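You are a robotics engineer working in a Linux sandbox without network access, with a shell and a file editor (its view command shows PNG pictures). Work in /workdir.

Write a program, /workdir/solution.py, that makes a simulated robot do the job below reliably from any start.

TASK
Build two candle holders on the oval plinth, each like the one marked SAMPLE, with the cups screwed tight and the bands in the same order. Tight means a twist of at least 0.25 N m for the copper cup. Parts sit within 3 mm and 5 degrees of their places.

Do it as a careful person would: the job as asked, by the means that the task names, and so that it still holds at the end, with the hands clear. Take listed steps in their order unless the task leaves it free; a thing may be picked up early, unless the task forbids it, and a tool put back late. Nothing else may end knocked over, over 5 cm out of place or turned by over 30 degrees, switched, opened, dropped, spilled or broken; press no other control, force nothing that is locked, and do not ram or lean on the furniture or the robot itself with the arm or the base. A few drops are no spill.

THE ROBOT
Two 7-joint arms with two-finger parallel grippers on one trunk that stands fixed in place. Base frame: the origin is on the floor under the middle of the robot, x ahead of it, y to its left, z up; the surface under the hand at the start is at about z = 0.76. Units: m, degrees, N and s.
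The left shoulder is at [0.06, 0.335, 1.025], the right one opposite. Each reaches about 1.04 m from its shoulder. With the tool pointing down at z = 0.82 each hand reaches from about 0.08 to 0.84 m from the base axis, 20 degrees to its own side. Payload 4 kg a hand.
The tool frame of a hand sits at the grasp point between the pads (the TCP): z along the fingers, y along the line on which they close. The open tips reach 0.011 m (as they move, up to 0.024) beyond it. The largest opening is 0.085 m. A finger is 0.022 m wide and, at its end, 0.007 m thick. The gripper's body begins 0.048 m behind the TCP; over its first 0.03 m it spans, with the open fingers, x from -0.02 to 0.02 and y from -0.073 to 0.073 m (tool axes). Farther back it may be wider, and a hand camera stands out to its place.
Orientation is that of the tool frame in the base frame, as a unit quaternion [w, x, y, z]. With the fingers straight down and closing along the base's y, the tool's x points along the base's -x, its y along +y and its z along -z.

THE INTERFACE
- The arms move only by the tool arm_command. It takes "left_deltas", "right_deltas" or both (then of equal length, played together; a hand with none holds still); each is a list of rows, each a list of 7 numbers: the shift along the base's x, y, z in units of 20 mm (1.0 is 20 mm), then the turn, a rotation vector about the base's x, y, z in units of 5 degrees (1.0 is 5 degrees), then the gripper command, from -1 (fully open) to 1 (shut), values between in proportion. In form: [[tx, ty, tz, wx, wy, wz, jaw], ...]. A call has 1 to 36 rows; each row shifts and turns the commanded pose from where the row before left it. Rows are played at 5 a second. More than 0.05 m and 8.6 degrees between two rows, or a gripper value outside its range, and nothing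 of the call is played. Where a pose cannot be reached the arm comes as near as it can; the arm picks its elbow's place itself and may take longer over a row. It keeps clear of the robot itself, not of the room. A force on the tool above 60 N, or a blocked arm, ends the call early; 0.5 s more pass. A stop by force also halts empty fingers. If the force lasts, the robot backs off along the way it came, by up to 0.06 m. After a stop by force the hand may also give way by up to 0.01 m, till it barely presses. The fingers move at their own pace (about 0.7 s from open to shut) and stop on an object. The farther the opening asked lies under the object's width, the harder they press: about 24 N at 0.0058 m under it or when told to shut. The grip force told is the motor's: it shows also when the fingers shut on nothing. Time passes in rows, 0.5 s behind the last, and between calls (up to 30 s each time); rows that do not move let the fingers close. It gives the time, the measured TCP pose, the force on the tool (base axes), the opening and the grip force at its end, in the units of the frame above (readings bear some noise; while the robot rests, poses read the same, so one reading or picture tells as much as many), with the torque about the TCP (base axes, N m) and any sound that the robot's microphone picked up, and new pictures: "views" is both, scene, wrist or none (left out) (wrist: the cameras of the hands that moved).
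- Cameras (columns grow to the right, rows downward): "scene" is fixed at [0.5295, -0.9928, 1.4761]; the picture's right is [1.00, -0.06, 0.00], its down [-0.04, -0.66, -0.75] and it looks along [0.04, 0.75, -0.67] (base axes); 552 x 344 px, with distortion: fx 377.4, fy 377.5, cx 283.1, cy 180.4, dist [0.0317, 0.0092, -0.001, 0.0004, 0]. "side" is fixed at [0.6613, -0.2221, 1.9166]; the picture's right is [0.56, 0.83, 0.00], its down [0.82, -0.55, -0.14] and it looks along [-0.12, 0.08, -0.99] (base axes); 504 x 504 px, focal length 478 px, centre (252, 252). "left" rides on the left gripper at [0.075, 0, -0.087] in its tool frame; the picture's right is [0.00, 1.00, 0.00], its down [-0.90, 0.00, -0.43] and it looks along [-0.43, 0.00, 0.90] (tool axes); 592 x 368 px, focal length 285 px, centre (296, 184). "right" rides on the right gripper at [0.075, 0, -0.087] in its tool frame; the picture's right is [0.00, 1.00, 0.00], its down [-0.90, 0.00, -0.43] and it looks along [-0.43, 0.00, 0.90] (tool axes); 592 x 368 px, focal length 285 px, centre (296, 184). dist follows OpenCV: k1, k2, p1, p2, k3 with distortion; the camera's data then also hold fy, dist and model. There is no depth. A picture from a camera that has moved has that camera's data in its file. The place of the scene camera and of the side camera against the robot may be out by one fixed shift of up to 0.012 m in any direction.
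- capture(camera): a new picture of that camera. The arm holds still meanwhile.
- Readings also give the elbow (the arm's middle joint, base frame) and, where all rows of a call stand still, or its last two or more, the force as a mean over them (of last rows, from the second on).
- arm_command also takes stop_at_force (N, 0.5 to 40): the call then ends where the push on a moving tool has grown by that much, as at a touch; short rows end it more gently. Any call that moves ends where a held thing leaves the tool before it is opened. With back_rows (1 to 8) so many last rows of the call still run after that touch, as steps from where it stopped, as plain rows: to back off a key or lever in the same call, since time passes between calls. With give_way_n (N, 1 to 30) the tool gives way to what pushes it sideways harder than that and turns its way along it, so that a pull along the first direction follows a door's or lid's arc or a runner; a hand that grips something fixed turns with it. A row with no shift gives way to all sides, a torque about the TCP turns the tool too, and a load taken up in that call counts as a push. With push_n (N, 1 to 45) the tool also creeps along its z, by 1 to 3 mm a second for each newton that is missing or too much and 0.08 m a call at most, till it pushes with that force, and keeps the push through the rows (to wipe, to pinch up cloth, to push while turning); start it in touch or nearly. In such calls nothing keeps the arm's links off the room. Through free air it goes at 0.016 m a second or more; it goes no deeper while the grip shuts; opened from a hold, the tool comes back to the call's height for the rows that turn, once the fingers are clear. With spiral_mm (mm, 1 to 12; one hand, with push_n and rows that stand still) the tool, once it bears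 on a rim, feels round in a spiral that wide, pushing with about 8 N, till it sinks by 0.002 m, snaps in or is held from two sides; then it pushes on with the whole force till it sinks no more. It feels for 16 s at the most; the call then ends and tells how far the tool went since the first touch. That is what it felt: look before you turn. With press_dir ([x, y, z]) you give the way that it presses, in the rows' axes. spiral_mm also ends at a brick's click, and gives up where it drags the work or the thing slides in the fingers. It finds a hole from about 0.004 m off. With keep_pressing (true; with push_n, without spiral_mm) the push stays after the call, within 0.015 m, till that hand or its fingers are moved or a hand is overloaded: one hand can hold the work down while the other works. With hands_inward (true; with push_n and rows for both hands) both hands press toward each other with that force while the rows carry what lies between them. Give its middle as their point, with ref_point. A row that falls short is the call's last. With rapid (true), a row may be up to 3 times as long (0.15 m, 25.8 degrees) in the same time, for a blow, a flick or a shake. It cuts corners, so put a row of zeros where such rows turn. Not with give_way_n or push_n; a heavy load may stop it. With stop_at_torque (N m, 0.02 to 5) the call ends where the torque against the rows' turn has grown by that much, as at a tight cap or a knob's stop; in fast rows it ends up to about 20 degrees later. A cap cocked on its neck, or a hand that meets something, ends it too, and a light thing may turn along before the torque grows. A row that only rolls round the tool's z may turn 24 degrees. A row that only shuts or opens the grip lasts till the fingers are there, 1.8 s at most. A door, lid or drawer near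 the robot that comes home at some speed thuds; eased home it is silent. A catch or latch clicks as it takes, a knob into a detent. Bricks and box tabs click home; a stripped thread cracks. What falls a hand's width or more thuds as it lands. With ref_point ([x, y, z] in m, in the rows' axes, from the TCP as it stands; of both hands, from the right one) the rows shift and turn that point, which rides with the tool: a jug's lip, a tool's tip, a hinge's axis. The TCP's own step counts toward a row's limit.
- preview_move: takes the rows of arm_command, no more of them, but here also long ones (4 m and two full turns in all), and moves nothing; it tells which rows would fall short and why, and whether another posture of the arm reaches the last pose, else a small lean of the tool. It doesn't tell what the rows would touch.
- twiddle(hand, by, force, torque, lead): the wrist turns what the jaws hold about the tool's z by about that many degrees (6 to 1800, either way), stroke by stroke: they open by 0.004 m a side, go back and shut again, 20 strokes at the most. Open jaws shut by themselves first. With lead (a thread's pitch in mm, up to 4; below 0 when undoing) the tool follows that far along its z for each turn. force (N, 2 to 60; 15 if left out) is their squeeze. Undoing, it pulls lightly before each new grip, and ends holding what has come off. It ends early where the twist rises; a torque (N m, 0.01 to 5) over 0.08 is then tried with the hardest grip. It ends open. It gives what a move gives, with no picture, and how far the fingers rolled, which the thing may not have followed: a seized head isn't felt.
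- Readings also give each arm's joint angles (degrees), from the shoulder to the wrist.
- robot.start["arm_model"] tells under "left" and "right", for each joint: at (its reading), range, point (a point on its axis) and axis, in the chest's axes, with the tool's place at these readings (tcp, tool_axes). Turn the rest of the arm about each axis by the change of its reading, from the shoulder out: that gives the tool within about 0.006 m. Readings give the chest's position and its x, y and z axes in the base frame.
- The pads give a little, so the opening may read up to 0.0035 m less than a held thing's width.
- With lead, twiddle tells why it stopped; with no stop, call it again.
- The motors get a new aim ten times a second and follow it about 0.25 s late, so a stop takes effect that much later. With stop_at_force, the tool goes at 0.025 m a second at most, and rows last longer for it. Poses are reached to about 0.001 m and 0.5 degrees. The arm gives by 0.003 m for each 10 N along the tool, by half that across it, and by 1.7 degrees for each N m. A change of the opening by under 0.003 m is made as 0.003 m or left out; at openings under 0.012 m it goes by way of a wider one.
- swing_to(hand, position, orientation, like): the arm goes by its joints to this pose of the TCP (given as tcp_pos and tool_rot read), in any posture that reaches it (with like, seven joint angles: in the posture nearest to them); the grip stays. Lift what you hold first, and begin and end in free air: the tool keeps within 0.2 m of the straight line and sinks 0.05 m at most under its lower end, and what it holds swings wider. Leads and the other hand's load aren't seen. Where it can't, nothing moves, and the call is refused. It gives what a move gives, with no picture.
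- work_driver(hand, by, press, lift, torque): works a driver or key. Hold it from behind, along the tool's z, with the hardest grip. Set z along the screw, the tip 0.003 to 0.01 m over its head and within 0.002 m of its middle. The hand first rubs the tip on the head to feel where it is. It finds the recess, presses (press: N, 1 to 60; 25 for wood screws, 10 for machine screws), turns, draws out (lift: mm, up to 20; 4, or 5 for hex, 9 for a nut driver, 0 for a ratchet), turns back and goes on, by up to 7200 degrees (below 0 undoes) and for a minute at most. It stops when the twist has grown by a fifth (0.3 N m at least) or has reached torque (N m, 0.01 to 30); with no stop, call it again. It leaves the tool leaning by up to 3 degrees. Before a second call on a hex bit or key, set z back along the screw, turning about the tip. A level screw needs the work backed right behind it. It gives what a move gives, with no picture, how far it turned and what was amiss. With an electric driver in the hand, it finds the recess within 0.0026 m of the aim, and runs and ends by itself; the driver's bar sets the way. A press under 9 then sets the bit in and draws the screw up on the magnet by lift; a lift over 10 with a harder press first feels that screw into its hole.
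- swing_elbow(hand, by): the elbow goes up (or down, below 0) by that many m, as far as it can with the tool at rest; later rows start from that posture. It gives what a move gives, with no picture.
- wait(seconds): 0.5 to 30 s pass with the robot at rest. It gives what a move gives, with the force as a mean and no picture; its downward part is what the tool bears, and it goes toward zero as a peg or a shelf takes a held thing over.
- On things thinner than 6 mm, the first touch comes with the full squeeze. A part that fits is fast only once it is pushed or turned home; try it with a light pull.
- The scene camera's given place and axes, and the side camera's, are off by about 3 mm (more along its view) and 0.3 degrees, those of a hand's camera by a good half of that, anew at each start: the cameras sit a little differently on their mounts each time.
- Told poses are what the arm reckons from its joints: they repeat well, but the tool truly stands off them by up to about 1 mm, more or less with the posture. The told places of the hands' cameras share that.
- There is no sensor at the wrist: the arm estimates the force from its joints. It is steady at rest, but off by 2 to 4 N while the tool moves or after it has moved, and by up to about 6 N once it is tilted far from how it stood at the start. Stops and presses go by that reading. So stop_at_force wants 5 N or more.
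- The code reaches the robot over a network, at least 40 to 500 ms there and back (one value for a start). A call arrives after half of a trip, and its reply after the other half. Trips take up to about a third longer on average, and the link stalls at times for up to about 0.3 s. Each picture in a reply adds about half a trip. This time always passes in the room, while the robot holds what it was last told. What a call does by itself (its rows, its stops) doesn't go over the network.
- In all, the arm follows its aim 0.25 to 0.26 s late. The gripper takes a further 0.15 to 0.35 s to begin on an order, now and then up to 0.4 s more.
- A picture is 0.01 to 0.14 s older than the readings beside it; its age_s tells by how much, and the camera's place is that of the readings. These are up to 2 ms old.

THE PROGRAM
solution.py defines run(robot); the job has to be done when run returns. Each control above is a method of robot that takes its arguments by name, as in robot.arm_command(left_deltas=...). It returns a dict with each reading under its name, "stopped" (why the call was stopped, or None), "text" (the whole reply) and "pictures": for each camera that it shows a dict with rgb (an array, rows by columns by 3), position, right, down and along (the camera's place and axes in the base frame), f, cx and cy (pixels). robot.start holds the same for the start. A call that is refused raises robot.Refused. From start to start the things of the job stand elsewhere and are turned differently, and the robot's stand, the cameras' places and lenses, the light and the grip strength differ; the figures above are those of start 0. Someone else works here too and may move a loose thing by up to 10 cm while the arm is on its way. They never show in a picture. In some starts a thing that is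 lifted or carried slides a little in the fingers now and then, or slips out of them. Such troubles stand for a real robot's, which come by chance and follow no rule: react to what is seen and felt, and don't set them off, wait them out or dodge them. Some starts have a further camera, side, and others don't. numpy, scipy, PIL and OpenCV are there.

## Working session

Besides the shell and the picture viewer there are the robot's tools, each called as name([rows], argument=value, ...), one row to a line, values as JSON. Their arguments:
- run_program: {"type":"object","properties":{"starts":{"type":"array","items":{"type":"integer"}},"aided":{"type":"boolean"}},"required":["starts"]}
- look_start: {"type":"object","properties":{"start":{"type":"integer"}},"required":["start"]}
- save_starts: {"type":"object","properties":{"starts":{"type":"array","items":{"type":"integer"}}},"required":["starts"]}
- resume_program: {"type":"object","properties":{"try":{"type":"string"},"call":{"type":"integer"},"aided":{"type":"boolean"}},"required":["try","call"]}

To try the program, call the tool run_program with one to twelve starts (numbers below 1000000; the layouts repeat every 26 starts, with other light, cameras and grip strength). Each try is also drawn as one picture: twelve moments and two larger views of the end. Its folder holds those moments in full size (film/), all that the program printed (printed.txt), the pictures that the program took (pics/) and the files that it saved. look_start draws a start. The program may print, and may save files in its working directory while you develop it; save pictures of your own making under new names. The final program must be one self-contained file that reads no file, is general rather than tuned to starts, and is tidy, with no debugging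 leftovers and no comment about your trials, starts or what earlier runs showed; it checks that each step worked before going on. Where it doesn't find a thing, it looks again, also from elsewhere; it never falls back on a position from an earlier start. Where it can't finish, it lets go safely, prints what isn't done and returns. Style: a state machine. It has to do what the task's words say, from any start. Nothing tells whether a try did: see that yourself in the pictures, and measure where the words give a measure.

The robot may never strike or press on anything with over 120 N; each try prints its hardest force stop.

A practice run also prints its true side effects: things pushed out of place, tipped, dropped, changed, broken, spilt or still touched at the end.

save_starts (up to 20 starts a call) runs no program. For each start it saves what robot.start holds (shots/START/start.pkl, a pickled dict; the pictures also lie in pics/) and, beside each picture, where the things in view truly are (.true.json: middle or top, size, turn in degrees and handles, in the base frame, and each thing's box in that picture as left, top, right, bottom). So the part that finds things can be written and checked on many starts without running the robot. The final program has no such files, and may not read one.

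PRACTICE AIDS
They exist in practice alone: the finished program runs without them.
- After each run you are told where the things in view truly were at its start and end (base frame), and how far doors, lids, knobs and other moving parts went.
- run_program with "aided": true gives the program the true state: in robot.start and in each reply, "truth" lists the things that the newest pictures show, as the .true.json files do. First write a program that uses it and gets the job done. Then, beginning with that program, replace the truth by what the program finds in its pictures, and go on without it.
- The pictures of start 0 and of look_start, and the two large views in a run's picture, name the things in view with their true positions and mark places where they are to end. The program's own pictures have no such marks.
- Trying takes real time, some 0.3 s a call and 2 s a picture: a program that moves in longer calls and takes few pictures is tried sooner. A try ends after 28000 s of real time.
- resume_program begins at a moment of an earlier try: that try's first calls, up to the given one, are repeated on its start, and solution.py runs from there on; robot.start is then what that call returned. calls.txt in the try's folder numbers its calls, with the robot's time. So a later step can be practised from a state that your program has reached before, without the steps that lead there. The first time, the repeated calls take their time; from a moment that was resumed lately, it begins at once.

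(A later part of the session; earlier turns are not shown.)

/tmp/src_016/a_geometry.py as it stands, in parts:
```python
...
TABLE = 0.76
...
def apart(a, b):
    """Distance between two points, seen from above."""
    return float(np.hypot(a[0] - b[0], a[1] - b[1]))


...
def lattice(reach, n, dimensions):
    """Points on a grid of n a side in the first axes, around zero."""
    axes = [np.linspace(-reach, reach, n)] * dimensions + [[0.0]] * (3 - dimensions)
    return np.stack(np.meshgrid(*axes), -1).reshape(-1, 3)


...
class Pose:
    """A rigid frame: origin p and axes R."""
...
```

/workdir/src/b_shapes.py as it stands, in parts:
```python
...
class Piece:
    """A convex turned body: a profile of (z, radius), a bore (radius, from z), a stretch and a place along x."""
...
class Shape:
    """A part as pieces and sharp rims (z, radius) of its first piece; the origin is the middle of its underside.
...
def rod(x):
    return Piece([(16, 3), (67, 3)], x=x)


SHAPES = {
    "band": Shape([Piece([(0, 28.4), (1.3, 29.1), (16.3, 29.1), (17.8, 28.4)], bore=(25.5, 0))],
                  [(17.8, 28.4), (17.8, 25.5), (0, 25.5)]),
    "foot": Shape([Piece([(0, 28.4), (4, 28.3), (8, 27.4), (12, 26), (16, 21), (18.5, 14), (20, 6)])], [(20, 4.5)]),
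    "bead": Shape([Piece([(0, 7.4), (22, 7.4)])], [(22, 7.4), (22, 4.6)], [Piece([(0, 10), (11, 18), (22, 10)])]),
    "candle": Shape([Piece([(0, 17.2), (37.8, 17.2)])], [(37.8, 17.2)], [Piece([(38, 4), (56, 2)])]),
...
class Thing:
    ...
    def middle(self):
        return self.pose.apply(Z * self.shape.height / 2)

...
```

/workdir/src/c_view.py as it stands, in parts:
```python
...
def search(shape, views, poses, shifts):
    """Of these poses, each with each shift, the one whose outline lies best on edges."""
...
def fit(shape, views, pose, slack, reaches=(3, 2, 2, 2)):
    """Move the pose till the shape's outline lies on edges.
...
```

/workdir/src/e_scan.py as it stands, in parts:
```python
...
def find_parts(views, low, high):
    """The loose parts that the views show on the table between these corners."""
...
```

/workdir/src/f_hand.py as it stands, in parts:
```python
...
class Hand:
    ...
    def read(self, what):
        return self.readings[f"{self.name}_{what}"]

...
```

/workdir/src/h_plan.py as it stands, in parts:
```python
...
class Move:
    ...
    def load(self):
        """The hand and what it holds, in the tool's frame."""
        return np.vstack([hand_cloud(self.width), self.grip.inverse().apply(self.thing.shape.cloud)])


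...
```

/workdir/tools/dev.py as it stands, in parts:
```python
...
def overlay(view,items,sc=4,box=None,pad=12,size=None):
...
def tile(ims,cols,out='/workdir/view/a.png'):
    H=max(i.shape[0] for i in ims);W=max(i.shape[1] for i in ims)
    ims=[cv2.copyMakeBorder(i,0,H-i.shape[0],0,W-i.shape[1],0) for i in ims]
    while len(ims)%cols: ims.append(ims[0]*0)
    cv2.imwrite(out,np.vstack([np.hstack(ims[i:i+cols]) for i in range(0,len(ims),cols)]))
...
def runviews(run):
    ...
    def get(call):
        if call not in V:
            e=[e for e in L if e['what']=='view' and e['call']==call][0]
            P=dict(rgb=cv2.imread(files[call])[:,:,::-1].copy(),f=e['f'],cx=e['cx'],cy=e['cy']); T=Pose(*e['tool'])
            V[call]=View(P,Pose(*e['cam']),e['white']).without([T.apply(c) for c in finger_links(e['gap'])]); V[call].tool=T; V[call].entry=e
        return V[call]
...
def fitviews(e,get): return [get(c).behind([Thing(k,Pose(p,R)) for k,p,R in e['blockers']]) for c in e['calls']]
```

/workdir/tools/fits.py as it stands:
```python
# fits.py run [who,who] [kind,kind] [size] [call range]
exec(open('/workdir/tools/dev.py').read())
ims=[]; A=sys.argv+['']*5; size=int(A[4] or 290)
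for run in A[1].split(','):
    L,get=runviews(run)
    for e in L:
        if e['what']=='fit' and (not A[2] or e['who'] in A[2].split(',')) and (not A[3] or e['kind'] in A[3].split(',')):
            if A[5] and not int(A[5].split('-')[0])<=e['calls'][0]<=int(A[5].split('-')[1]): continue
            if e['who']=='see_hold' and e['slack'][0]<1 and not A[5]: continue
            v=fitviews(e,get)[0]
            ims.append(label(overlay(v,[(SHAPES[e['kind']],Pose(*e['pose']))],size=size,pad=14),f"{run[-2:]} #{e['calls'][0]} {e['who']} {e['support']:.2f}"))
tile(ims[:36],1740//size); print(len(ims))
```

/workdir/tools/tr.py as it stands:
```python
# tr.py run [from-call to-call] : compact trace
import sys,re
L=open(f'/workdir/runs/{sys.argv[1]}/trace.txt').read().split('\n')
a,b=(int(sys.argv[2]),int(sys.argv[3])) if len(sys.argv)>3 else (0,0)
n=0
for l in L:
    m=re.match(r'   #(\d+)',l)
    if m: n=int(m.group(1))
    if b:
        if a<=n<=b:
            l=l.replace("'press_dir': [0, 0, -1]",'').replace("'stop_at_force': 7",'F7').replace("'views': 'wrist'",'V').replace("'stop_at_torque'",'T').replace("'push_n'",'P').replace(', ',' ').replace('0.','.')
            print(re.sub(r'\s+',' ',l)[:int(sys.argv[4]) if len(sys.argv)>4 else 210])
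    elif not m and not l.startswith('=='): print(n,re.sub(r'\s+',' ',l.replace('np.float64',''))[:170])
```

```bash
cd /workdir; python3 tools/tr.py 017_start2 | cut -c1-150 | head -150
```

```text
12  parts [('candle', [0.645, -0.304], 0.92, ''), ('foot', [0.544, -0.386], 0.91, ''), ('silver band', [0.542, -0.465], 0.88, ''), ('candle', [0.656, 
16  move left foot [0.7093 0.3044 0.7599] -> [ 0.7321 -0.0834 0.776 ] tilt 25 rolls 45 0 cost 2.85 None cpu 2.4
17  fit pick foot p [0.7096 0.3057 0.76 ] moved [0.4 0.3 0.1] tilt 0.0 sup 0.82
22  fit see_hold foot p [ 0.694 -0.0587 0.8432] moved [0.2 0. 0.3] tilt 0.4 sup 0.65
22  fit see_hold foot p [ 0.6941 -0.0587 0.8457] moved [0.2 0.1 0.7] tilt 2.0 sup 0.73
22  fit see_holder plinth p [ 0.7307 -0.1371 0.7589] moved [-0.3 0.3 0. ] tilt 0.0 sup 0.84
26  fit see_hold foot p [ 0.7321 -0.0826 0.8191] moved [ 0.1 -0.2 -0.1] tilt 0.2 sup 0.74
26  fit see_hold foot p [ 0.7321 -0.0823 0.8174] moved [ 0.3 -0.1 1.1] tilt 1.6 sup 0.74
30  fit see_holder plinth p [ 0.7331 -0.1383 0.759 ] moved [ 0.4 -0.3 0.1] tilt 0.0 sup 0.78
30  fit see_seated foot p [ 0.7326 -0.083 0.7764] moved [0.5 0.3 0.4] tilt 1.0 sup 0.80
33  move right foot [ 0.5443 -0.3859 0.76 ] -> [ 0.7321 -0.1933 0.776 ] tilt 0 rolls -30 0 cost 3.38 None cpu 0.4
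34  fit pick foot p [ 0.5448 -0.3856 0.7605] moved [ 0.5 -0.7 0.5] tilt 0.0 sup 0.83
39  fit see_hold foot p [ 0.688 -0.2018 0.8425] moved [ 0.2 -0. -0.1] tilt 0.3 sup 0.75
39  fit see_hold foot p [ 0.6881 -0.2016 0.8437] moved [0. 0.2 0.1] tilt 2.7 sup 0.85
39  fit see_holder plinth p [ 0.7309 -0.1392 0.7579] moved [-0.2 0.2 -1. ] tilt 0.0 sup 0.88
43  fit see_hold foot p [ 0.7301 -0.1946 0.8181] moved [0. 0.1 0. ] tilt 0.3 sup 0.69
43  fit see_hold foot p [ 0.7299 -0.1944 0.8173] moved [0.9 0.4 1.2] tilt 1.7 sup 0.80
47  fit see_holder plinth p [ 0.7305 -0.1359 0.7584] moved [-0.3 -0.7 0.4] tilt 0.0 sup 0.90
47  fit see_seated foot p [ 0.7285 -0.1889 0.775 ] moved [ 0. -0.1 -0. ] tilt 1.6 sup 0.68
48  move right bead [ 0.6243 -0.052 0.7599] -> [ 0.7316 -0.0809 0.796 ] tilt 15 rolls 30 0 cost 0.41 None cpu 0.2
49  fit pick bead p [ 0.6182 -0.0566 0.7599] moved [-0.1 1.3 -0. ] tilt 0.0 sup 0.27
50  move right bead [ 0.5741 -0.0783 0.7599] -> [ 0.7316 -0.0809 0.796 ] tilt 15 rolls 45 0 cost 0.43 None cpu 0.2
51  fit pick bead p [ 0.565 -0.0826 0.7599] moved [-0.1 -0.3 0. ] tilt 0.0 sup 0.31
52  move right bead [ 0.5392 -0.0968 0.76 ] -> [ 0.7316 -0.0809 0.796 ] tilt 15 rolls -45 0 cost 0.60 None cpu 0.2
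53  fit pick bead p [ 0.5387 -0.097 0.76 ] moved [ 0.5 -0.2 -0. ] tilt 0.0 sup 0.88
58  fit see_hold bead p [ 0.6897 -0.0963 0.843 ] moved [-0.1 -0. -0.1] tilt 0.2 sup 0.90
58  fit see_hold bead p [ 0.6805 -0.0998 0.8397] moved [-0.1 -0.1 -0.7] tilt 20.7 sup 0.80
58  fit see_holder plinth p [ 0.7308 -0.1389 0.7585] moved [ 0.2 -0.1 0.1] tilt 0.0 sup 0.90
62  fit see_hold bead p [ 0.7319 -0.0837 0.8194] moved [ 0. 0. -0.1] tilt 0.3 sup 0.91
62  fit see_hold bead p [ 0.7217 -0.0876 0.8167] moved [-0.2 -0.1 -0.6] tilt 24.0 sup 0.80
66  fit see_holder plinth p [ 0.7328 -0.1397 0.7581] moved [ 0.1 -0.7 -0.4] tilt 0.0 sup 0.80
66  fit see_seated bead p [ 0.7335 -0.0838 0.7953] moved [ 0.3 -0.1 0.3] tilt 0.2 sup 0.69
67  move right bead [ 0.6022 -0.2406 0.7599] -> [ 0.7315 -0.1946 0.796 ] tilt 15 rolls -60 0 cost 0.45 None cpu 0.1
68  fit pick bead p [ 0.6024 -0.2399 0.7599] moved [ 0.2 -0.4 -0. ] tilt 0.0 sup 0.88
73  fit see_hold bead p [ 0.6875 -0.2046 0.8428] moved [-0. -0.3 -0. ] tilt 0.4 sup 0.91
73  fit see_hold bead p [ 0.6777 -0.2066 0.8392] moved [ 0.2 -0.2 0. ] tilt 20.7 sup 0.80
73  fit see_holder plinth p [ 0.731 -0.1392 0.7578] moved [ 0.2 0.5 -0.3] tilt 0.0 sup 0.92
77  fit see_hold bead p [ 0.7297 -0.1948 0.8189] moved [-0. -0. -0.1] tilt 0.1 sup 0.89
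77  fit see_hold bead p [ 0.7199 -0.1968 0.8153] moved [ 0.2 -0. -0.1] tilt 20.8 sup 0.82
81  fit see_holder plinth p [ 0.7311 -0.1365 0.7579] moved [ 0.1 -0.3 0.1] tilt 0.0 sup 0.92
81  fit see_seated bead p [ 0.7307 -0.1935 0.7949] moved [-0.2 -0.1 -0.1] tilt 0.5 sup 0.81
83  move left cup [0.6994 0.2276 0.7891] -> [ 0.5822 -0.0851 0.79 ] tilt 110 rolls -5 48 cost 3.32 None cpu 2.4
84  fit pick cup p [0.6996 0.2283 0.7887] moved [ 0.2 -0.3 -0.4] tilt 93.0 sup 0.79
89  fit see_hold cup p [ 0.5831 -0.085 0.8048] moved [ 0.1 -0.2 0.8] tilt 92.8 sup 0.83
89  fit see_hold cup p [ 0.5831 -0.085 0.8048] moved [ 0.1 -0.2 -0.2] tilt 92.7 sup 0.83
96  move right cup [ 0.5822 -0.0851 0.79 ] -> [ 0.5822 -0.1415 0.76 ] tilt 50 rolls -109 -30 cost 0.17 None cpu 2.1
97  fit pick cup p [ 0.5867 -0.0855 0.7899] moved [ 0.5 0.6 -0.1] tilt 93.0 sup 0.85
102  fit see_hold cup p [ 0.582 -0.1414 0.7754] moved [ 0.1 -0.2 0.1] tilt 0.4 sup 0.91
102  fit see_hold cup p [ 0.5821 -0.1413 0.7754] moved [ 0.2 -0.1 0.2] tilt 0.5 sup 0.91
108  move right black band [ 0.71 -0.0066 0.76 ] -> [ 0.5811 -0.2415 0.76 ] tilt 15 rolls 60 120 cost 3.18 None cpu 2.4
110  fit pick band p [ 0.7165 -0.0052 0.76 ] moved [-0.5 0.4 -0.1] tilt 0.0 sup 0.29
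125  parts [('candle', [0.645, -0.304], 0.89, ''), ('pink band', [0.748, -0.317], 0.85, ''), ('candle', [0.656, 0.046], 0.84, ''), ('silver band', [0.
126  move right cup [ 0.5827 -0.1423 0.7595] -> [ 0.7316 -0.0841 0.818 ] tilt 15 rolls 30 0 cost 1.59 ((60.0), (-60.0)) cpu 1.5
127  fit pick cup p [ 0.583 -0.142 0.7598] moved [0.3 0.3 0.3] tilt 0.0 sup 0.81
132  fit see_hold cup p [ 0.6898 -0.0993 0.8429] moved [-0.2 0.1 -0.3] tilt 0.7 sup 0.85
132  fit see_hold cup p [ 0.6898 -0.0994 0.8428] moved [-0.2 -0. -0.4] tilt 0.7 sup 0.85
132  fit see_holder plinth p [ 0.7309 -0.1389 0.7589] moved [ 0.3 0.1 -0.2] tilt 0.0 sup 0.92
136  fit see_hold cup p [ 0.7324 -0.0831 0.8216] moved [ 0.1 -0. -0.1] tilt 0.2 sup 0.85
136  fit see_hold cup p [ 0.7324 -0.083 0.8215] moved [ 0.1 -0. -0.1] tilt 0.2 sup 0.85
222  fit see_holder cup p [ 0.7355 -0.0801 0.8172] moved [ 0.2 -0.2 -0.8] tilt 0.0 sup 0.83
222  fit see_seated cup p [ 0.7361 -0.0801 0.8171] moved [0.6 0. 0.1] tilt 0.3 sup 0.83
223  move right silver band [0.59 0.2329 0.7589] -> [ 0.7355 -0.0801 0.854 ] tilt 25 rolls 15 0 cost 1.00 None cpu 0.1
224  fit pick band p [0.59 0.2331 0.7589] moved [-0. 0.2 0. ] tilt 0.0 sup 0.77
229  fit see_hold band p [ 0.6923 -0.0962 0.9484] moved [-0.2 -0.1 0.6] tilt 0.4 sup 0.72
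229  fit see_hold band p [ 0.6924 -0.0962 0.9486] moved [-0.2 -0.1 -0.3] tilt 0.5 sup 0.73
229  fit see_holder cup p [ 0.7333 -0.08 0.818 ] moved [ 0.7 0.1 -0. ] tilt 0.0 sup 0.85
233  fit see_hold band p [ 0.7338 -0.0804 0.9224] moved [-0.1 0. 0.1] tilt 0.4 sup 0.69
233  fit see_hold band p [ 0.7322 -0.0811 0.9207] moved [-0.9 -0.4 -0.8] tilt 8.7 sup 0.70
237  fit see_holder cup p [ 0.7352 -0.0802 0.8175] moved [ 0.9 -0.2 -0.5] tilt 0.0 sup 0.84
238  move right black band [0.7338 0.0447 0.7588] -> [ 0.7352 -0.0802 0.872 ] tilt 15 rolls 0 0 cost 1.00 None cpu 0.1
239  fit pick band p [0.733 0.0445 0.7591] moved [ 0.2 -0.2 0.2] tilt 0.0 sup 0.86
244  fit see_hold band p [ 0.6931 -0.0954 0.9477] moved [ 0.6 -0.3 0.3] tilt 0.1 sup 0.81
244  fit see_hold band p [ 0.6931 -0.0954 0.9477] moved [-0.3 -0.7 -0.7] tilt 0.2 sup 0.81
244  fit see_holder cup p [ 0.7337 -0.0798 0.8179] moved [ 0.4 0.4 -0.1] tilt 0.0 sup 0.87
248  fit see_hold band p [ 0.7344 -0.0795 0.9236] moved [0.5 0.3 0.7] tilt 0.4 sup 0.74
248  fit see_hold band p [ 0.7345 -0.0795 0.9238] moved [-0.3 -0.1 -0.1] tilt 0.6 sup 0.74
252  fit see_holder cup p [ 0.7349 -0.0798 0.8176] moved [ 0.2 0.1 -0.4] tilt 0.0 sup 0.85
253  move right pink band [0.5791 0.105 0.7592] -> [ 0.7349 -0.0798 0.89 ] tilt 15 rolls 0 0 cost 0.58 None cpu 0.2
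254  fit pick band p [0.5794 0.105 0.7598] moved [ 0.3 -0. 0.6] tilt 0.0 sup 0.82
259  fit see_hold band p [ 0.6921 -0.097 0.9464] moved [ 0.4 -1.1 -0.1] tilt 0.1 sup 0.79
259  fit see_hold band p [ 0.6923 -0.0969 0.9465] moved [ 1.5 -0.7 3. ] tilt 1.4 sup 0.79
259  fit see_holder cup p [ 0.7337 -0.0798 0.8179] moved [-0.3 -0.1 -0.1] tilt 0.0 sup 0.87
263  fit see_hold band p [ 0.7339 -0.0809 0.9236] moved [0.5 0.1 0.5] tilt 0.3 sup 0.72
263  fit see_hold band p [ 0.734 -0.0808 0.9239] moved [-0.3 -0.2 -0.2] tilt 0.4 sup 0.73
267  fit see_holder cup p [ 0.7349 -0.0795 0.8178] moved [ 0.2 0.4 -0.2] tilt 0.0 sup 0.85
268  move right silver band [ 0.5443 -0.0022 0.7588] -> [ 0.7349 -0.0795 0.908 ] tilt 15 rolls -45 0 cost 0.61 None cpu 0.2
269  fit pick band p [ 0.5433 -0.0013 0.7589] moved [-0. -0.1 0. ] tilt 0.0 sup 0.77
274  fit see_hold band p [ 0.6937 -0.0966 0.9483] moved [0.8 0.2 1. ] tilt 0.6 sup 0.72
274  fit see_hold band p [ 0.6942 -0.0966 0.9492] moved [ 0.3 -0.2 1. ] tilt 0.4 sup 0.77
274  fit see_holder cup p [ 0.7338 -0.08 0.818 ] moved [-0. 0.5 0. ] tilt 0.0 sup 0.89
278  fit see_hold band p [ 0.734 -0.0807 0.9233] moved [-0.1 0.2 -0.1] tilt 0.2 sup 0.69
278  fit see_hold band p [ 0.7345 -0.0807 0.924 ] moved [0.4 0.3 0.6] tilt 0.8 sup 0.68
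282  fit see_holder cup p [ 0.7345 -0.0793 0.8177] moved [ 0.7 -0.3 -0.3] tilt 0.0 sup 0.88
283  move right cup [ 0.6177 -0.5075 0.7899] -> [ 0.5816 -0.2343 0.76 ] tilt -60 rolls 135 89 cost 2.00 None cpu 1.3
284  fit pick cup p [ 0.6192 -0.5064 0.7887] moved [ 0.4 0.1 -1.2] tilt 93.0 sup 0.84
289  fit see_hold cup p [ 0.5825 -0.2347 0.7748] moved [-0.1 0. -0.3] tilt 0.2 sup 0.84
289  fit see_hold cup p [ 0.5825 -0.2347 0.7747] moved [-0.1 0. -0.3] tilt 0.2 sup 0.84
294  move right cup [ 0.5816 -0.2343 0.76 ] -> [ 0.7316 -0.1893 0.818 ] tilt 15 rolls -30 0 cost 1.30 ((75.0), (-75.0)) cpu 0.5
295  fit pick cup p [ 0.5807 -0.2342 0.7602] moved [0.1 0.1 0.2] tilt 0.0 sup 0.81
300  fit see_hold cup p [ 0.6885 -0.1985 0.8433] moved [-0.5 -0. -0.2] tilt 0.4 sup 0.86
300  fit see_hold cup p [ 0.6885 -0.1985 0.8433] moved [-0.5 -0. -0.2] tilt 0.4 sup 0.86
300  fit see_holder plinth p [ 0.7305 -0.1361 0.7592] moved [0.4 1.2 0.3] tilt 0.0 sup 0.92
304  fit see_hold cup p [ 0.7261 -0.1915 0.8217] moved [ 0.2 -0.2 -0. ] tilt 0.1 sup 0.84
304  fit see_hold cup p [ 0.7261 -0.1916 0.8217] moved [ 0.2 -0.2 -0. ] tilt 0.1 sup 0.84
375  fit see_holder cup p [ 0.7265 -0.1909 0.8174] moved [-0.1 0.1 -0.6] tilt 0.0 sup 0.80
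375  fit see_seated cup p [ 0.7264 -0.1901 0.8171] moved [-0.1 -0.2 0.1] tilt 0.4 sup 0.82
376  move right silver band [ 0.5428 -0.4654 0.7598] -> [ 0.7265 -0.1909 0.854 ] tilt 15 rolls 30 0 cost 0.81 None cpu 0.1
377  fit pick band p [ 0.5425 -0.4653 0.7596] moved [-0.3 0. -0.2] tilt 0.0 sup 0.76
382  fit see_hold band p [ 0.6828 -0.1991 0.9466] moved [0.4 0.7 0.4] tilt 0.3 sup 0.73
382  fit see_hold band p [ 0.6825 -0.1992 0.9462] moved [1. 0.7 1.9] tilt 1.2 sup 0.73
382  fit see_holder cup p [ 0.7263 -0.1922 0.8181] moved [-0.2 -0.3 0.1] tilt 0.0 sup 0.87
386  fit see_hold band p [ 0.7268 -0.1919 0.9232] moved [-0.1 0.1 0.1] tilt 0.3 sup 0.69
386  fit see_hold band p [ 0.7272 -0.1919 0.9238] moved [0.3 0.2 0.6] tilt 1.0 sup 0.70
390  fit see_holder cup p [ 0.7263 -0.1919 0.8177] moved [-0.1 0.3 -0.3] tilt 0.0 sup 0.79
391  move right black band [ 0.6534 -0.4119 0.76 ] -> [ 0.7263 -0.1919 0.872 ] tilt 15 rolls 45 0 cost 0.43 None cpu 0.1
392  fit pick band p [ 0.6538 -0.4109 0.7603] moved [0.4 0. 0.3] tilt 0.0 sup 0.82
397  fit see_hold band p [ 0.6814 -0.2024 0.9461] moved [-0.3 -0.8 -0.6] tilt 0.4 sup 0.81
397  fit see_hold band p [ 0.6813 -0.2023 0.9459] moved [-0.3 -0.7 -0.7] tilt 1.5 sup 0.77
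397  fit see_holder cup p [ 0.7265 -0.1924 0.818 ] moved [ 0.2 0.4 -0. ] tilt 0.0 sup 0.88
401  fit see_hold band p [ 0.7266 -0.1924 0.9231] moved [ 0. -0.1 -0.1] tilt 0.1 sup 0.75
401  fit see_hold band p [ 0.727 -0.1923 0.9236] moved [-0.5 -0.2 -0.5] tilt 0.6 sup 0.77
405  fit see_holder cup p [ 0.726 -0.1922 0.818 ] moved [ 0.5 0.3 -0. ] tilt 0.0 sup 0.80
406  move right pink band [ 0.7478 -0.3175 0.7596] -> [ 0.726 -0.1922 0.89 ] tilt 15 rolls -15 0 cost 0.40 None cpu 0.1
407  fit pick band p [ 0.7479 -0.3165 0.7599] moved [ 0.1 -0. 0.3] tilt 0.0 sup 0.86
412  fit see_hold band p [ 0.6817 -0.2015 0.948 ] moved [ 0.3 -0.3 0.4] tilt 0.8 sup 0.79
412  fit see_hold band p [ 0.6815 -0.2015 0.9476] moved [ 0.1 -0.4 0.1] tilt 1.4 sup 0.80
412  fit see_holder cup p [ 0.7263 -0.1922 0.8181] moved [ 0.2 -0. 0.1] tilt 0.0 sup 0.88
416  fit see_hold band p [ 0.7266 -0.1921 0.9225] moved [-0.2 0. -0.2] tilt 0.2 sup 0.74
416  fit see_hold band p [ 0.7259 -0.1923 0.9217] moved [-0.8 -0.2 -1. ] tilt 1.4 sup 0.76
420  fit see_holder cup p [ 0.7263 -0.1914 0.8179] moved [ 0. -0.2 -0.1] tilt 0.0 sup 0.84
421  move right silver band [ 0.7477 -0.4361 0.76 ] -> [ 0.7263 -0.1914 0.908 ] tilt 15 rolls 0 0 cost 0.40 None cpu 0.1
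422  fit pick band p [ 0.7474 -0.4352 0.76 ] moved [-0.3 -0.2 0. ] tilt 0.0 sup 0.76
427  fit see_hold band p [ 0.6835 -0.1998 0.9471] moved [0.6 0.1 0.3] tilt 0.2 sup 0.75
427  fit see_hold band p [ 0.683 -0.2001 0.9464] moved [1. 0.1 1.6] tilt 1.5 sup 0.74
427  fit see_holder cup p [ 0.7262 -0.1924 0.8179] moved [-0.1 -0. -0.1] tilt 0.0 sup 0.89
431  fit see_hold band p [ 0.7267 -0.192 0.9218] moved [-0.3 0.1 -0.1] tilt 0.0 sup 0.68
431  fit see_hold band p [ 0.7267 -0.1921 0.9158] moved [-0.1 0. 0.8] tilt 3.2 sup 0.60
435  fit see_holder cup p [ 0.7264 -0.1914 0.8178] moved [ 0.2 0. -0.2] tilt 0.0 sup 0.83
436  move right candle [0.6565 0.0456 0.76 ] -> [ 0.7341 -0.0817 0.915 ] tilt 15 rolls 0 0 cost 0.95 None cpu 0.1
437  fit pick candle p [0.6561 0.0461 0.7601] moved [-0.3 0.5 0.1] tilt 0.0 sup 0.86
442  fit see_hold candle p [ 0.6915 -0.0967 0.9464] moved [ 0.3 -0.1 -0.1] tilt 0.0 sup 0.72
442  fit see_hold candle p [ 0.6767 -0.1023 0.9417] moved [ 0.1 -0.2 -0.4] tilt 20.8 sup 0.75
442  fit see_holder cup p [ 0.7335 -0.0804 0.8178] moved [ 0.4 0.3 -0.2] tilt 0.0 sup 0.78
445  fit see_hold candle p [ 0.7333 -0.0804 0.924 ] moved [-0. -0.1 -0. ] tilt 0.0 sup 0.76
445  fit see_hold candle p [ 0.7257 -0.0831 0.9349] moved [0.4 0.2 0.5] tilt 23.8 sup 0.75
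449  fit see_holder cup p [ 0.7339 -0.0796 0.818 ] moved [ 0.4 -0.2 -0. ] tilt 0.0 sup 0.88
449  fit see_seated candle p [ 0.7352 -0.0803 0.916 ] moved [ 0.3 0.3 -0. ] tilt 0.6 sup 0.91
450  move right candle [ 0.6449 -0.3045 0.7603] -> [ 0.7262 -0.1893 0.915 ] tilt 15 rolls -45 0 cost 0.43 None cpu 0.1
451  fit pick candle p [ 0.6448 -0.3038 0.76 ] moved [-0.1 -0.3 -0.3] tilt 0.0 sup 0.84
456  fit see_hold candle p [ 0.6814 -0.1986 0.9472] moved [-0.3 -0. -0.2] tilt 0.2 sup 0.90
```

View /workdir/runs/017_start2/film.png

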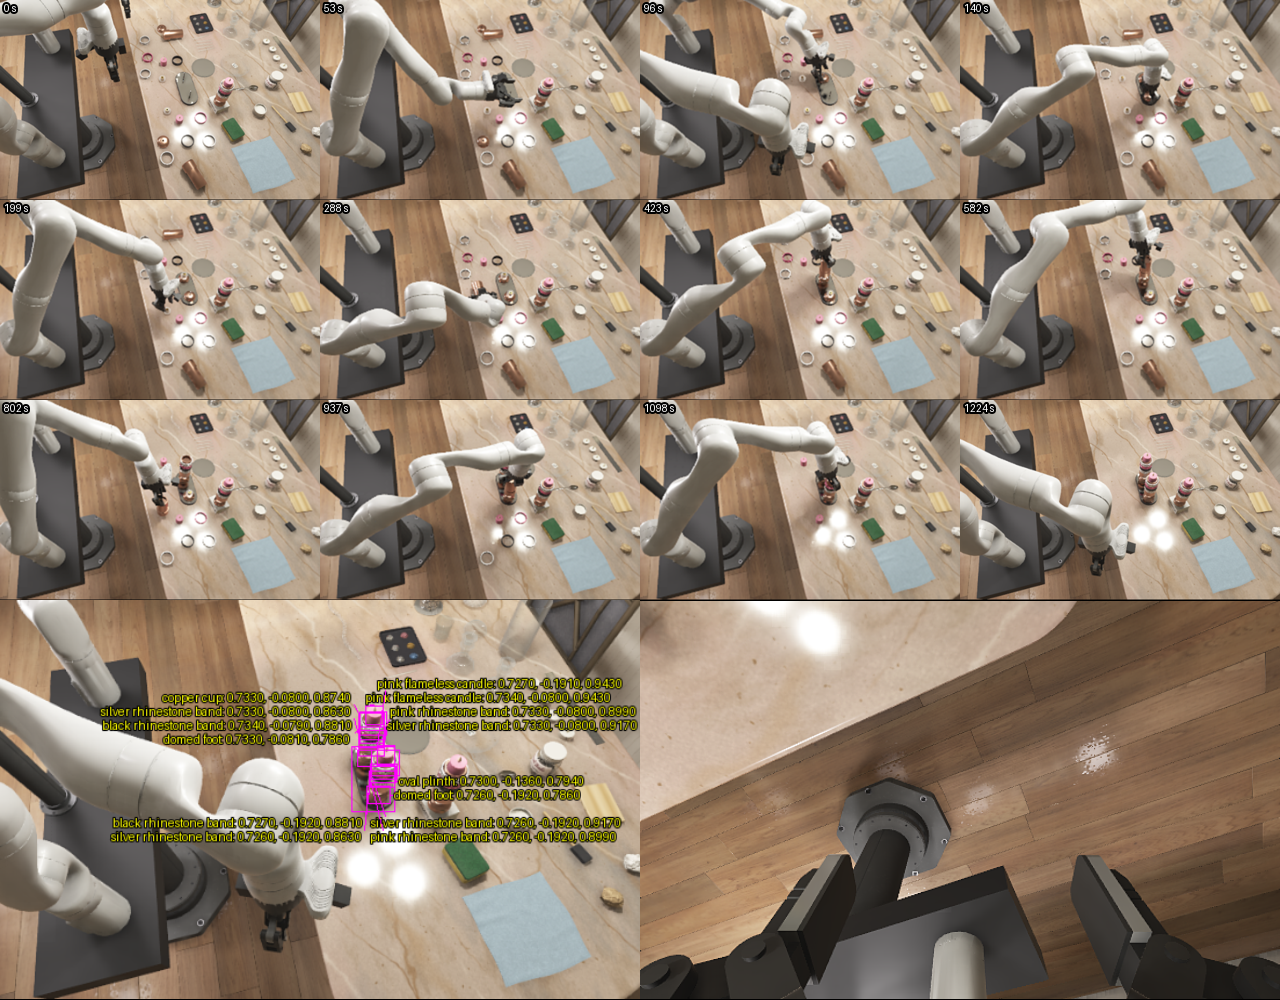

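```bash
cd /workdir && python3 tools/fits.py 017_start2,017_start1 see_holder plinth 430; python3 - <<'E'
import pickle,numpy as np
for r in ('017_start2','017_start1'):
    L=pickle.load(open(f'/workdir/runs/{r}/log.pkl','rb'))
    T={e['call']:e['truth'] for e in L if e['what']=='truth'}
    for e in L:
        if e['what']=='fit' and e['kind']=='plinth':
            t=[t for t in T[e['calls'][0]] if 'plinth' in t['name']]
            print(e['calls'],np.round(e['pose'][0],4),round(np.degrees(np.arctan2(e['pose'][1][1,0],e['pose'][1][0,0])),1),t and (t[0]['centre'],t[0]['yaw'],t[0].get('size')))
E
```

```text
20
[22] [ 0.7307 -0.1371  0.7589] -91.1 ([0.731, -0.137, 0.794], -91.0, [0.198, 0.086, 0.067])
[30] [ 0.7331 -0.1383  0.759 ] -91.1 ([0.731, -0.138, 0.794], -91.0, [0.198, 0.086, 0.067])
[39] [ 0.7309 -0.1392  0.7579] -91.3 ([0.731, -0.138, 0.794], -91.0, [0.198, 0.086, 0.067])
[47] [ 0.7305 -0.1359  0.7584] -91.1 ([0.731, -0.138, 0.794], -91.0, [0.198, 0.086, 0.067])
[58] [ 0.7308 -0.1389  0.7585] -91.4 ([0.731, -0.138, 0.794], -91.0, [0.198, 0.086, 0.067])
[66] [ 0.7328 -0.1397  0.7581] -91.4 ([0.731, -0.138, 0.794], -91.0, [0.198, 0.086, 0.067])
[73] [ 0.731  -0.1392  0.7578] -91.4 ([0.731, -0.138, 0.794], -91.0, [0.198, 0.086, 0.067])
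[81] [ 0.7311 -0.1365  0.7579] -91.2 ([0.731, -0.138, 0.794], -91.0, [0.198, 0.086, 0.067])
[132] [ 0.7309 -0.1389  0.7589] -91.5 ([0.731, -0.138, 0.794], -91.0, [0.198, 0.086, 0.067])
[300] [ 0.7305 -0.1361  0.7592] -94.0 ([0.73, -0.135, 0.794], -94.0, [0.198, 0.086, 0.067])
[22] [ 0.6402 -0.0953  0.7583] -90.4 ([0.64, -0.095, 0.794], -90.0, [0.198, 0.086, 0.067])
[30] [ 0.6417 -0.0978  0.758 ] -90.3 ([0.64, -0.095, 0.794], -90.0, [0.198, 0.086, 0.067])
[37] [ 0.6402 -0.096   0.7582] -90.2 ([0.64, -0.095, 0.794], -90.0, [0.198, 0.086, 0.067])
[45] [ 0.6407 -0.0934  0.7582] -90.4 ([0.64, -0.095, 0.794], -90.0, [0.198, 0.086, 0.067])
[52] [ 0.6401 -0.0961  0.7581] -90.5 ([0.64, -0.095, 0.794], -90.0, [0.198, 0.086, 0.067])
[60] [ 0.6414 -0.0973  0.7577] -90.6 ([0.64, -0.095, 0.794], -90.0, [0.198, 0.086, 0.067])
[67] [ 0.6408 -0.0957  0.7586] -90.5 ([0.64, -0.095, 0.794], -90.0, [0.198, 0.086, 0.067])
[75] [ 0.6408 -0.0941  0.7584] -90.5 ([0.64, -0.095, 0.794], -90.0, [0.198, 0.086, 0.067])
[109] [ 0.6403 -0.096   0.7585] -90.6 ([0.64, -0.095, 0.794], -90.0, [0.198, 0.086, 0.067])
[232] [ 0.6424 -0.0952  0.7585] -90.7 ([0.64, -0.095, 0.794], -89.0, [0.198, 0.086, 0.067])
```

View /workdir/view/a.png

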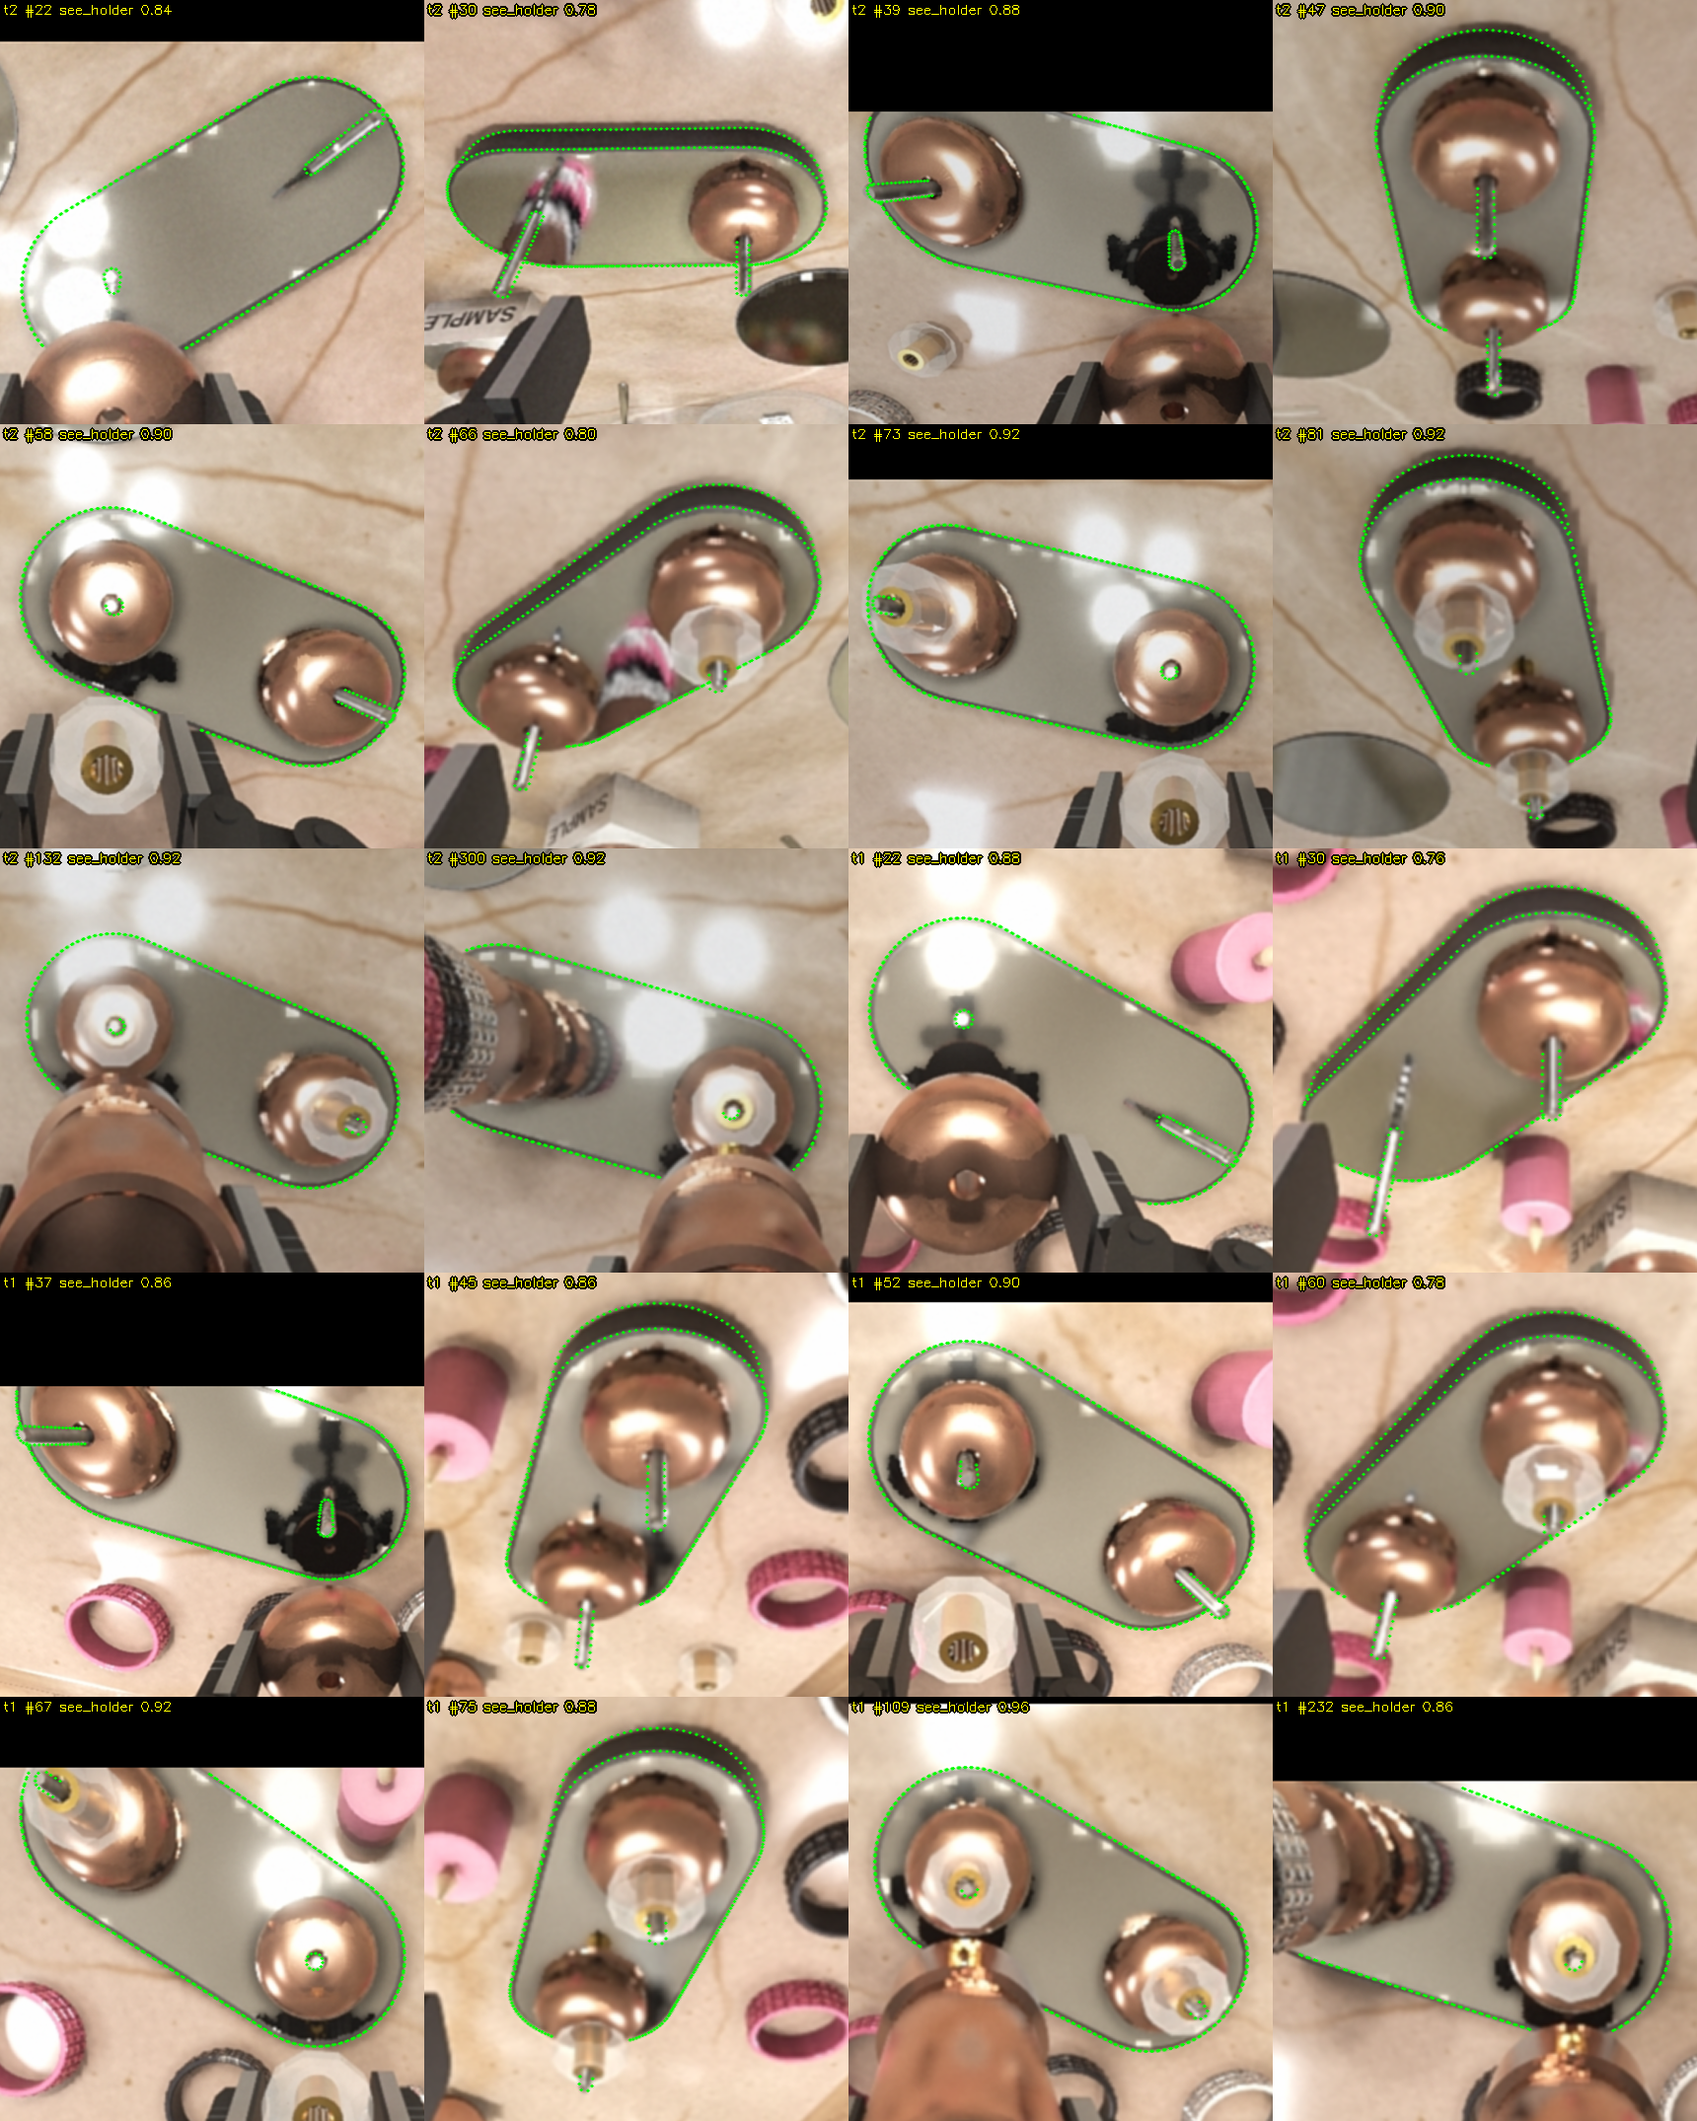

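```bash
cd /workdir && cat > /tmp/t3.py <<'E'
exec(open('/workdir/tools/dev.py').read())
C=[]
for r in ('017_start2','017_start1','016_start13'):
    L,get=runviews(r); T={e['call']:e['truth'] for e in L if e['what']=='truth'}
    for e in L:
        if e['what']=='fit' and e['kind']=='plinth':
            t=[t for t in T[e['calls'][0]] if 'plinth' in t['name']]
            if t: C.append((fitviews(e,get),Pose(*e['pose']),np.array(t[0]['centre'])))
def test(name,sh):
    E=[];S=[]
    for v,p,t in C:
        p=Pose([*p.p[:2],TABLE],p.R); p=search(sh,v,[p],lattice(0.004,9,2)); q,s=fit(sh,v,p,(2,2,0.5,0,0,1)); E.append((q.p-[t[0],t[1],TABLE])*1000); S.append(s)
    E=np.array(E); print(name,'mean',E.mean(0).round(2),'sd',E.std(0).round(2),'sup %.3f min %.2f'%(np.mean(S),min(S)))
test('old',SHAPES['plinth'])
for h in (13,14,15):
    test(f'h{h}',Shape([Piece([(0,43),(h,43)],stretch=56),rod(-55),rod(55)],[(h,43)]))
for h,r in ((14,41),(14.5,41.5),(15,42),(13,41.5),(13,41)):
    test(f'c{h},{r}',Shape([Piece([(0,43),(h,43),(16,r)],stretch=56),rod(-55),rod(55)],[(16,r)]))
test('r42.5',Shape([Piece([(0,42.5),(16,42.5)],stretch=56),rod(-55),rod(55)],[(16,42.5)]))
for st in (55,55.5): test(f'st{st}',Shape([Piece([(0,43),(14.5,43),(16,41.5)],stretch=st),rod(-55),rod(55)],[(16,41.5)]))
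E
python3 /tmp/t3.py; grep -n "black band" runs/017_start2/trace.txt | cut -c1-100 | head -3; python3 - <<'E'
exec(open('/workdir/tools/dev.py').read())
L,get=runviews('017_start2'); ims=[]
for c in (49,51,53,68,84,97,110):
    v=get(c); m=np.array([0.71,-0.0066]); F=find_parts([v],m-0.13,m+0.13); print(c,[(f.name,f.middle[:2].round(3).tolist(),round(f.merit,2)) for f in F if apart(f.middle,m)<0.02])
    for f in F:
        if apart(f.middle,m)<0.02: ims.append(overlay(v,[(f.shape,f.pose)],size=400,pad=50))
tile(ims,4)
E
```

```text
old mean [ 0.36 -0.43 -0.97] sd [0.79 0.87 0.51] sup 0.861 min 0.74
h13 mean [ 0.36 -0.43  0.49] sd [0.82 1.06 0.47] sup 0.835 min 0.73
h14 mean [ 0.3  -0.4   0.27] sd [0.72 0.86 0.26] sup 0.872 min 0.78
h15 mean [ 0.35 -0.41 -0.38] sd [0.76 0.88 0.33] sup 0.875 min 0.77
c14,41 mean [ 0.29 -0.38  0.11] sd [0.6  1.01 0.21] sup 0.814 min 0.70
c14.5,41.5 mean [ 0.36 -0.53  0.05] sd [0.7  1.01 0.26] sup 0.791 min 0.72
c15,42 mean [ 0.33 -0.44 -0.1 ] sd [0.82 0.99 0.29] sup 0.807 min 0.73
c13,41.5 mean [ 0.57 -0.68  0.06] sd [0.65 1.09 0.3 ] sup 0.800 min 0.73
c13,41 mean [ 0.38 -0.6   0.26] sd [0.52 0.91 0.34] sup 0.804 min 0.73
r42.5 mean [ 0.34 -0.44 -0.23] sd [0.78 0.66 0.41] sup 0.847 min 0.75
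st55 mean [ 0.28 -0.43  0.17] sd [0.66 1.23 0.19] sup 0.784 min 0.72
st55.5 mean [ 0.28 -0.57  0.23] sd [0.66 1.02 0.23] sup 0.791 min 0.73
14:  parts [('candle', [0.645, -0.304], 0.92, ''), ('foot', [0.544, -0.386], 0.91, ''), ('silver ban
191:  move right black band [ 0.71   -0.0066  0.76  ] -> [ 0.5811 -0.2415  0.76  ] tilt 15 rolls 60 
212:  parts [('candle', [0.645, -0.304], 0.89, ''), ('pink band', [0.748, -0.317], 0.85, ''), ('cand
49 []
51 []
53 []
68 []
84 []
97 [('black band', [0.711, -0.007], 0.57)]
110 []
```

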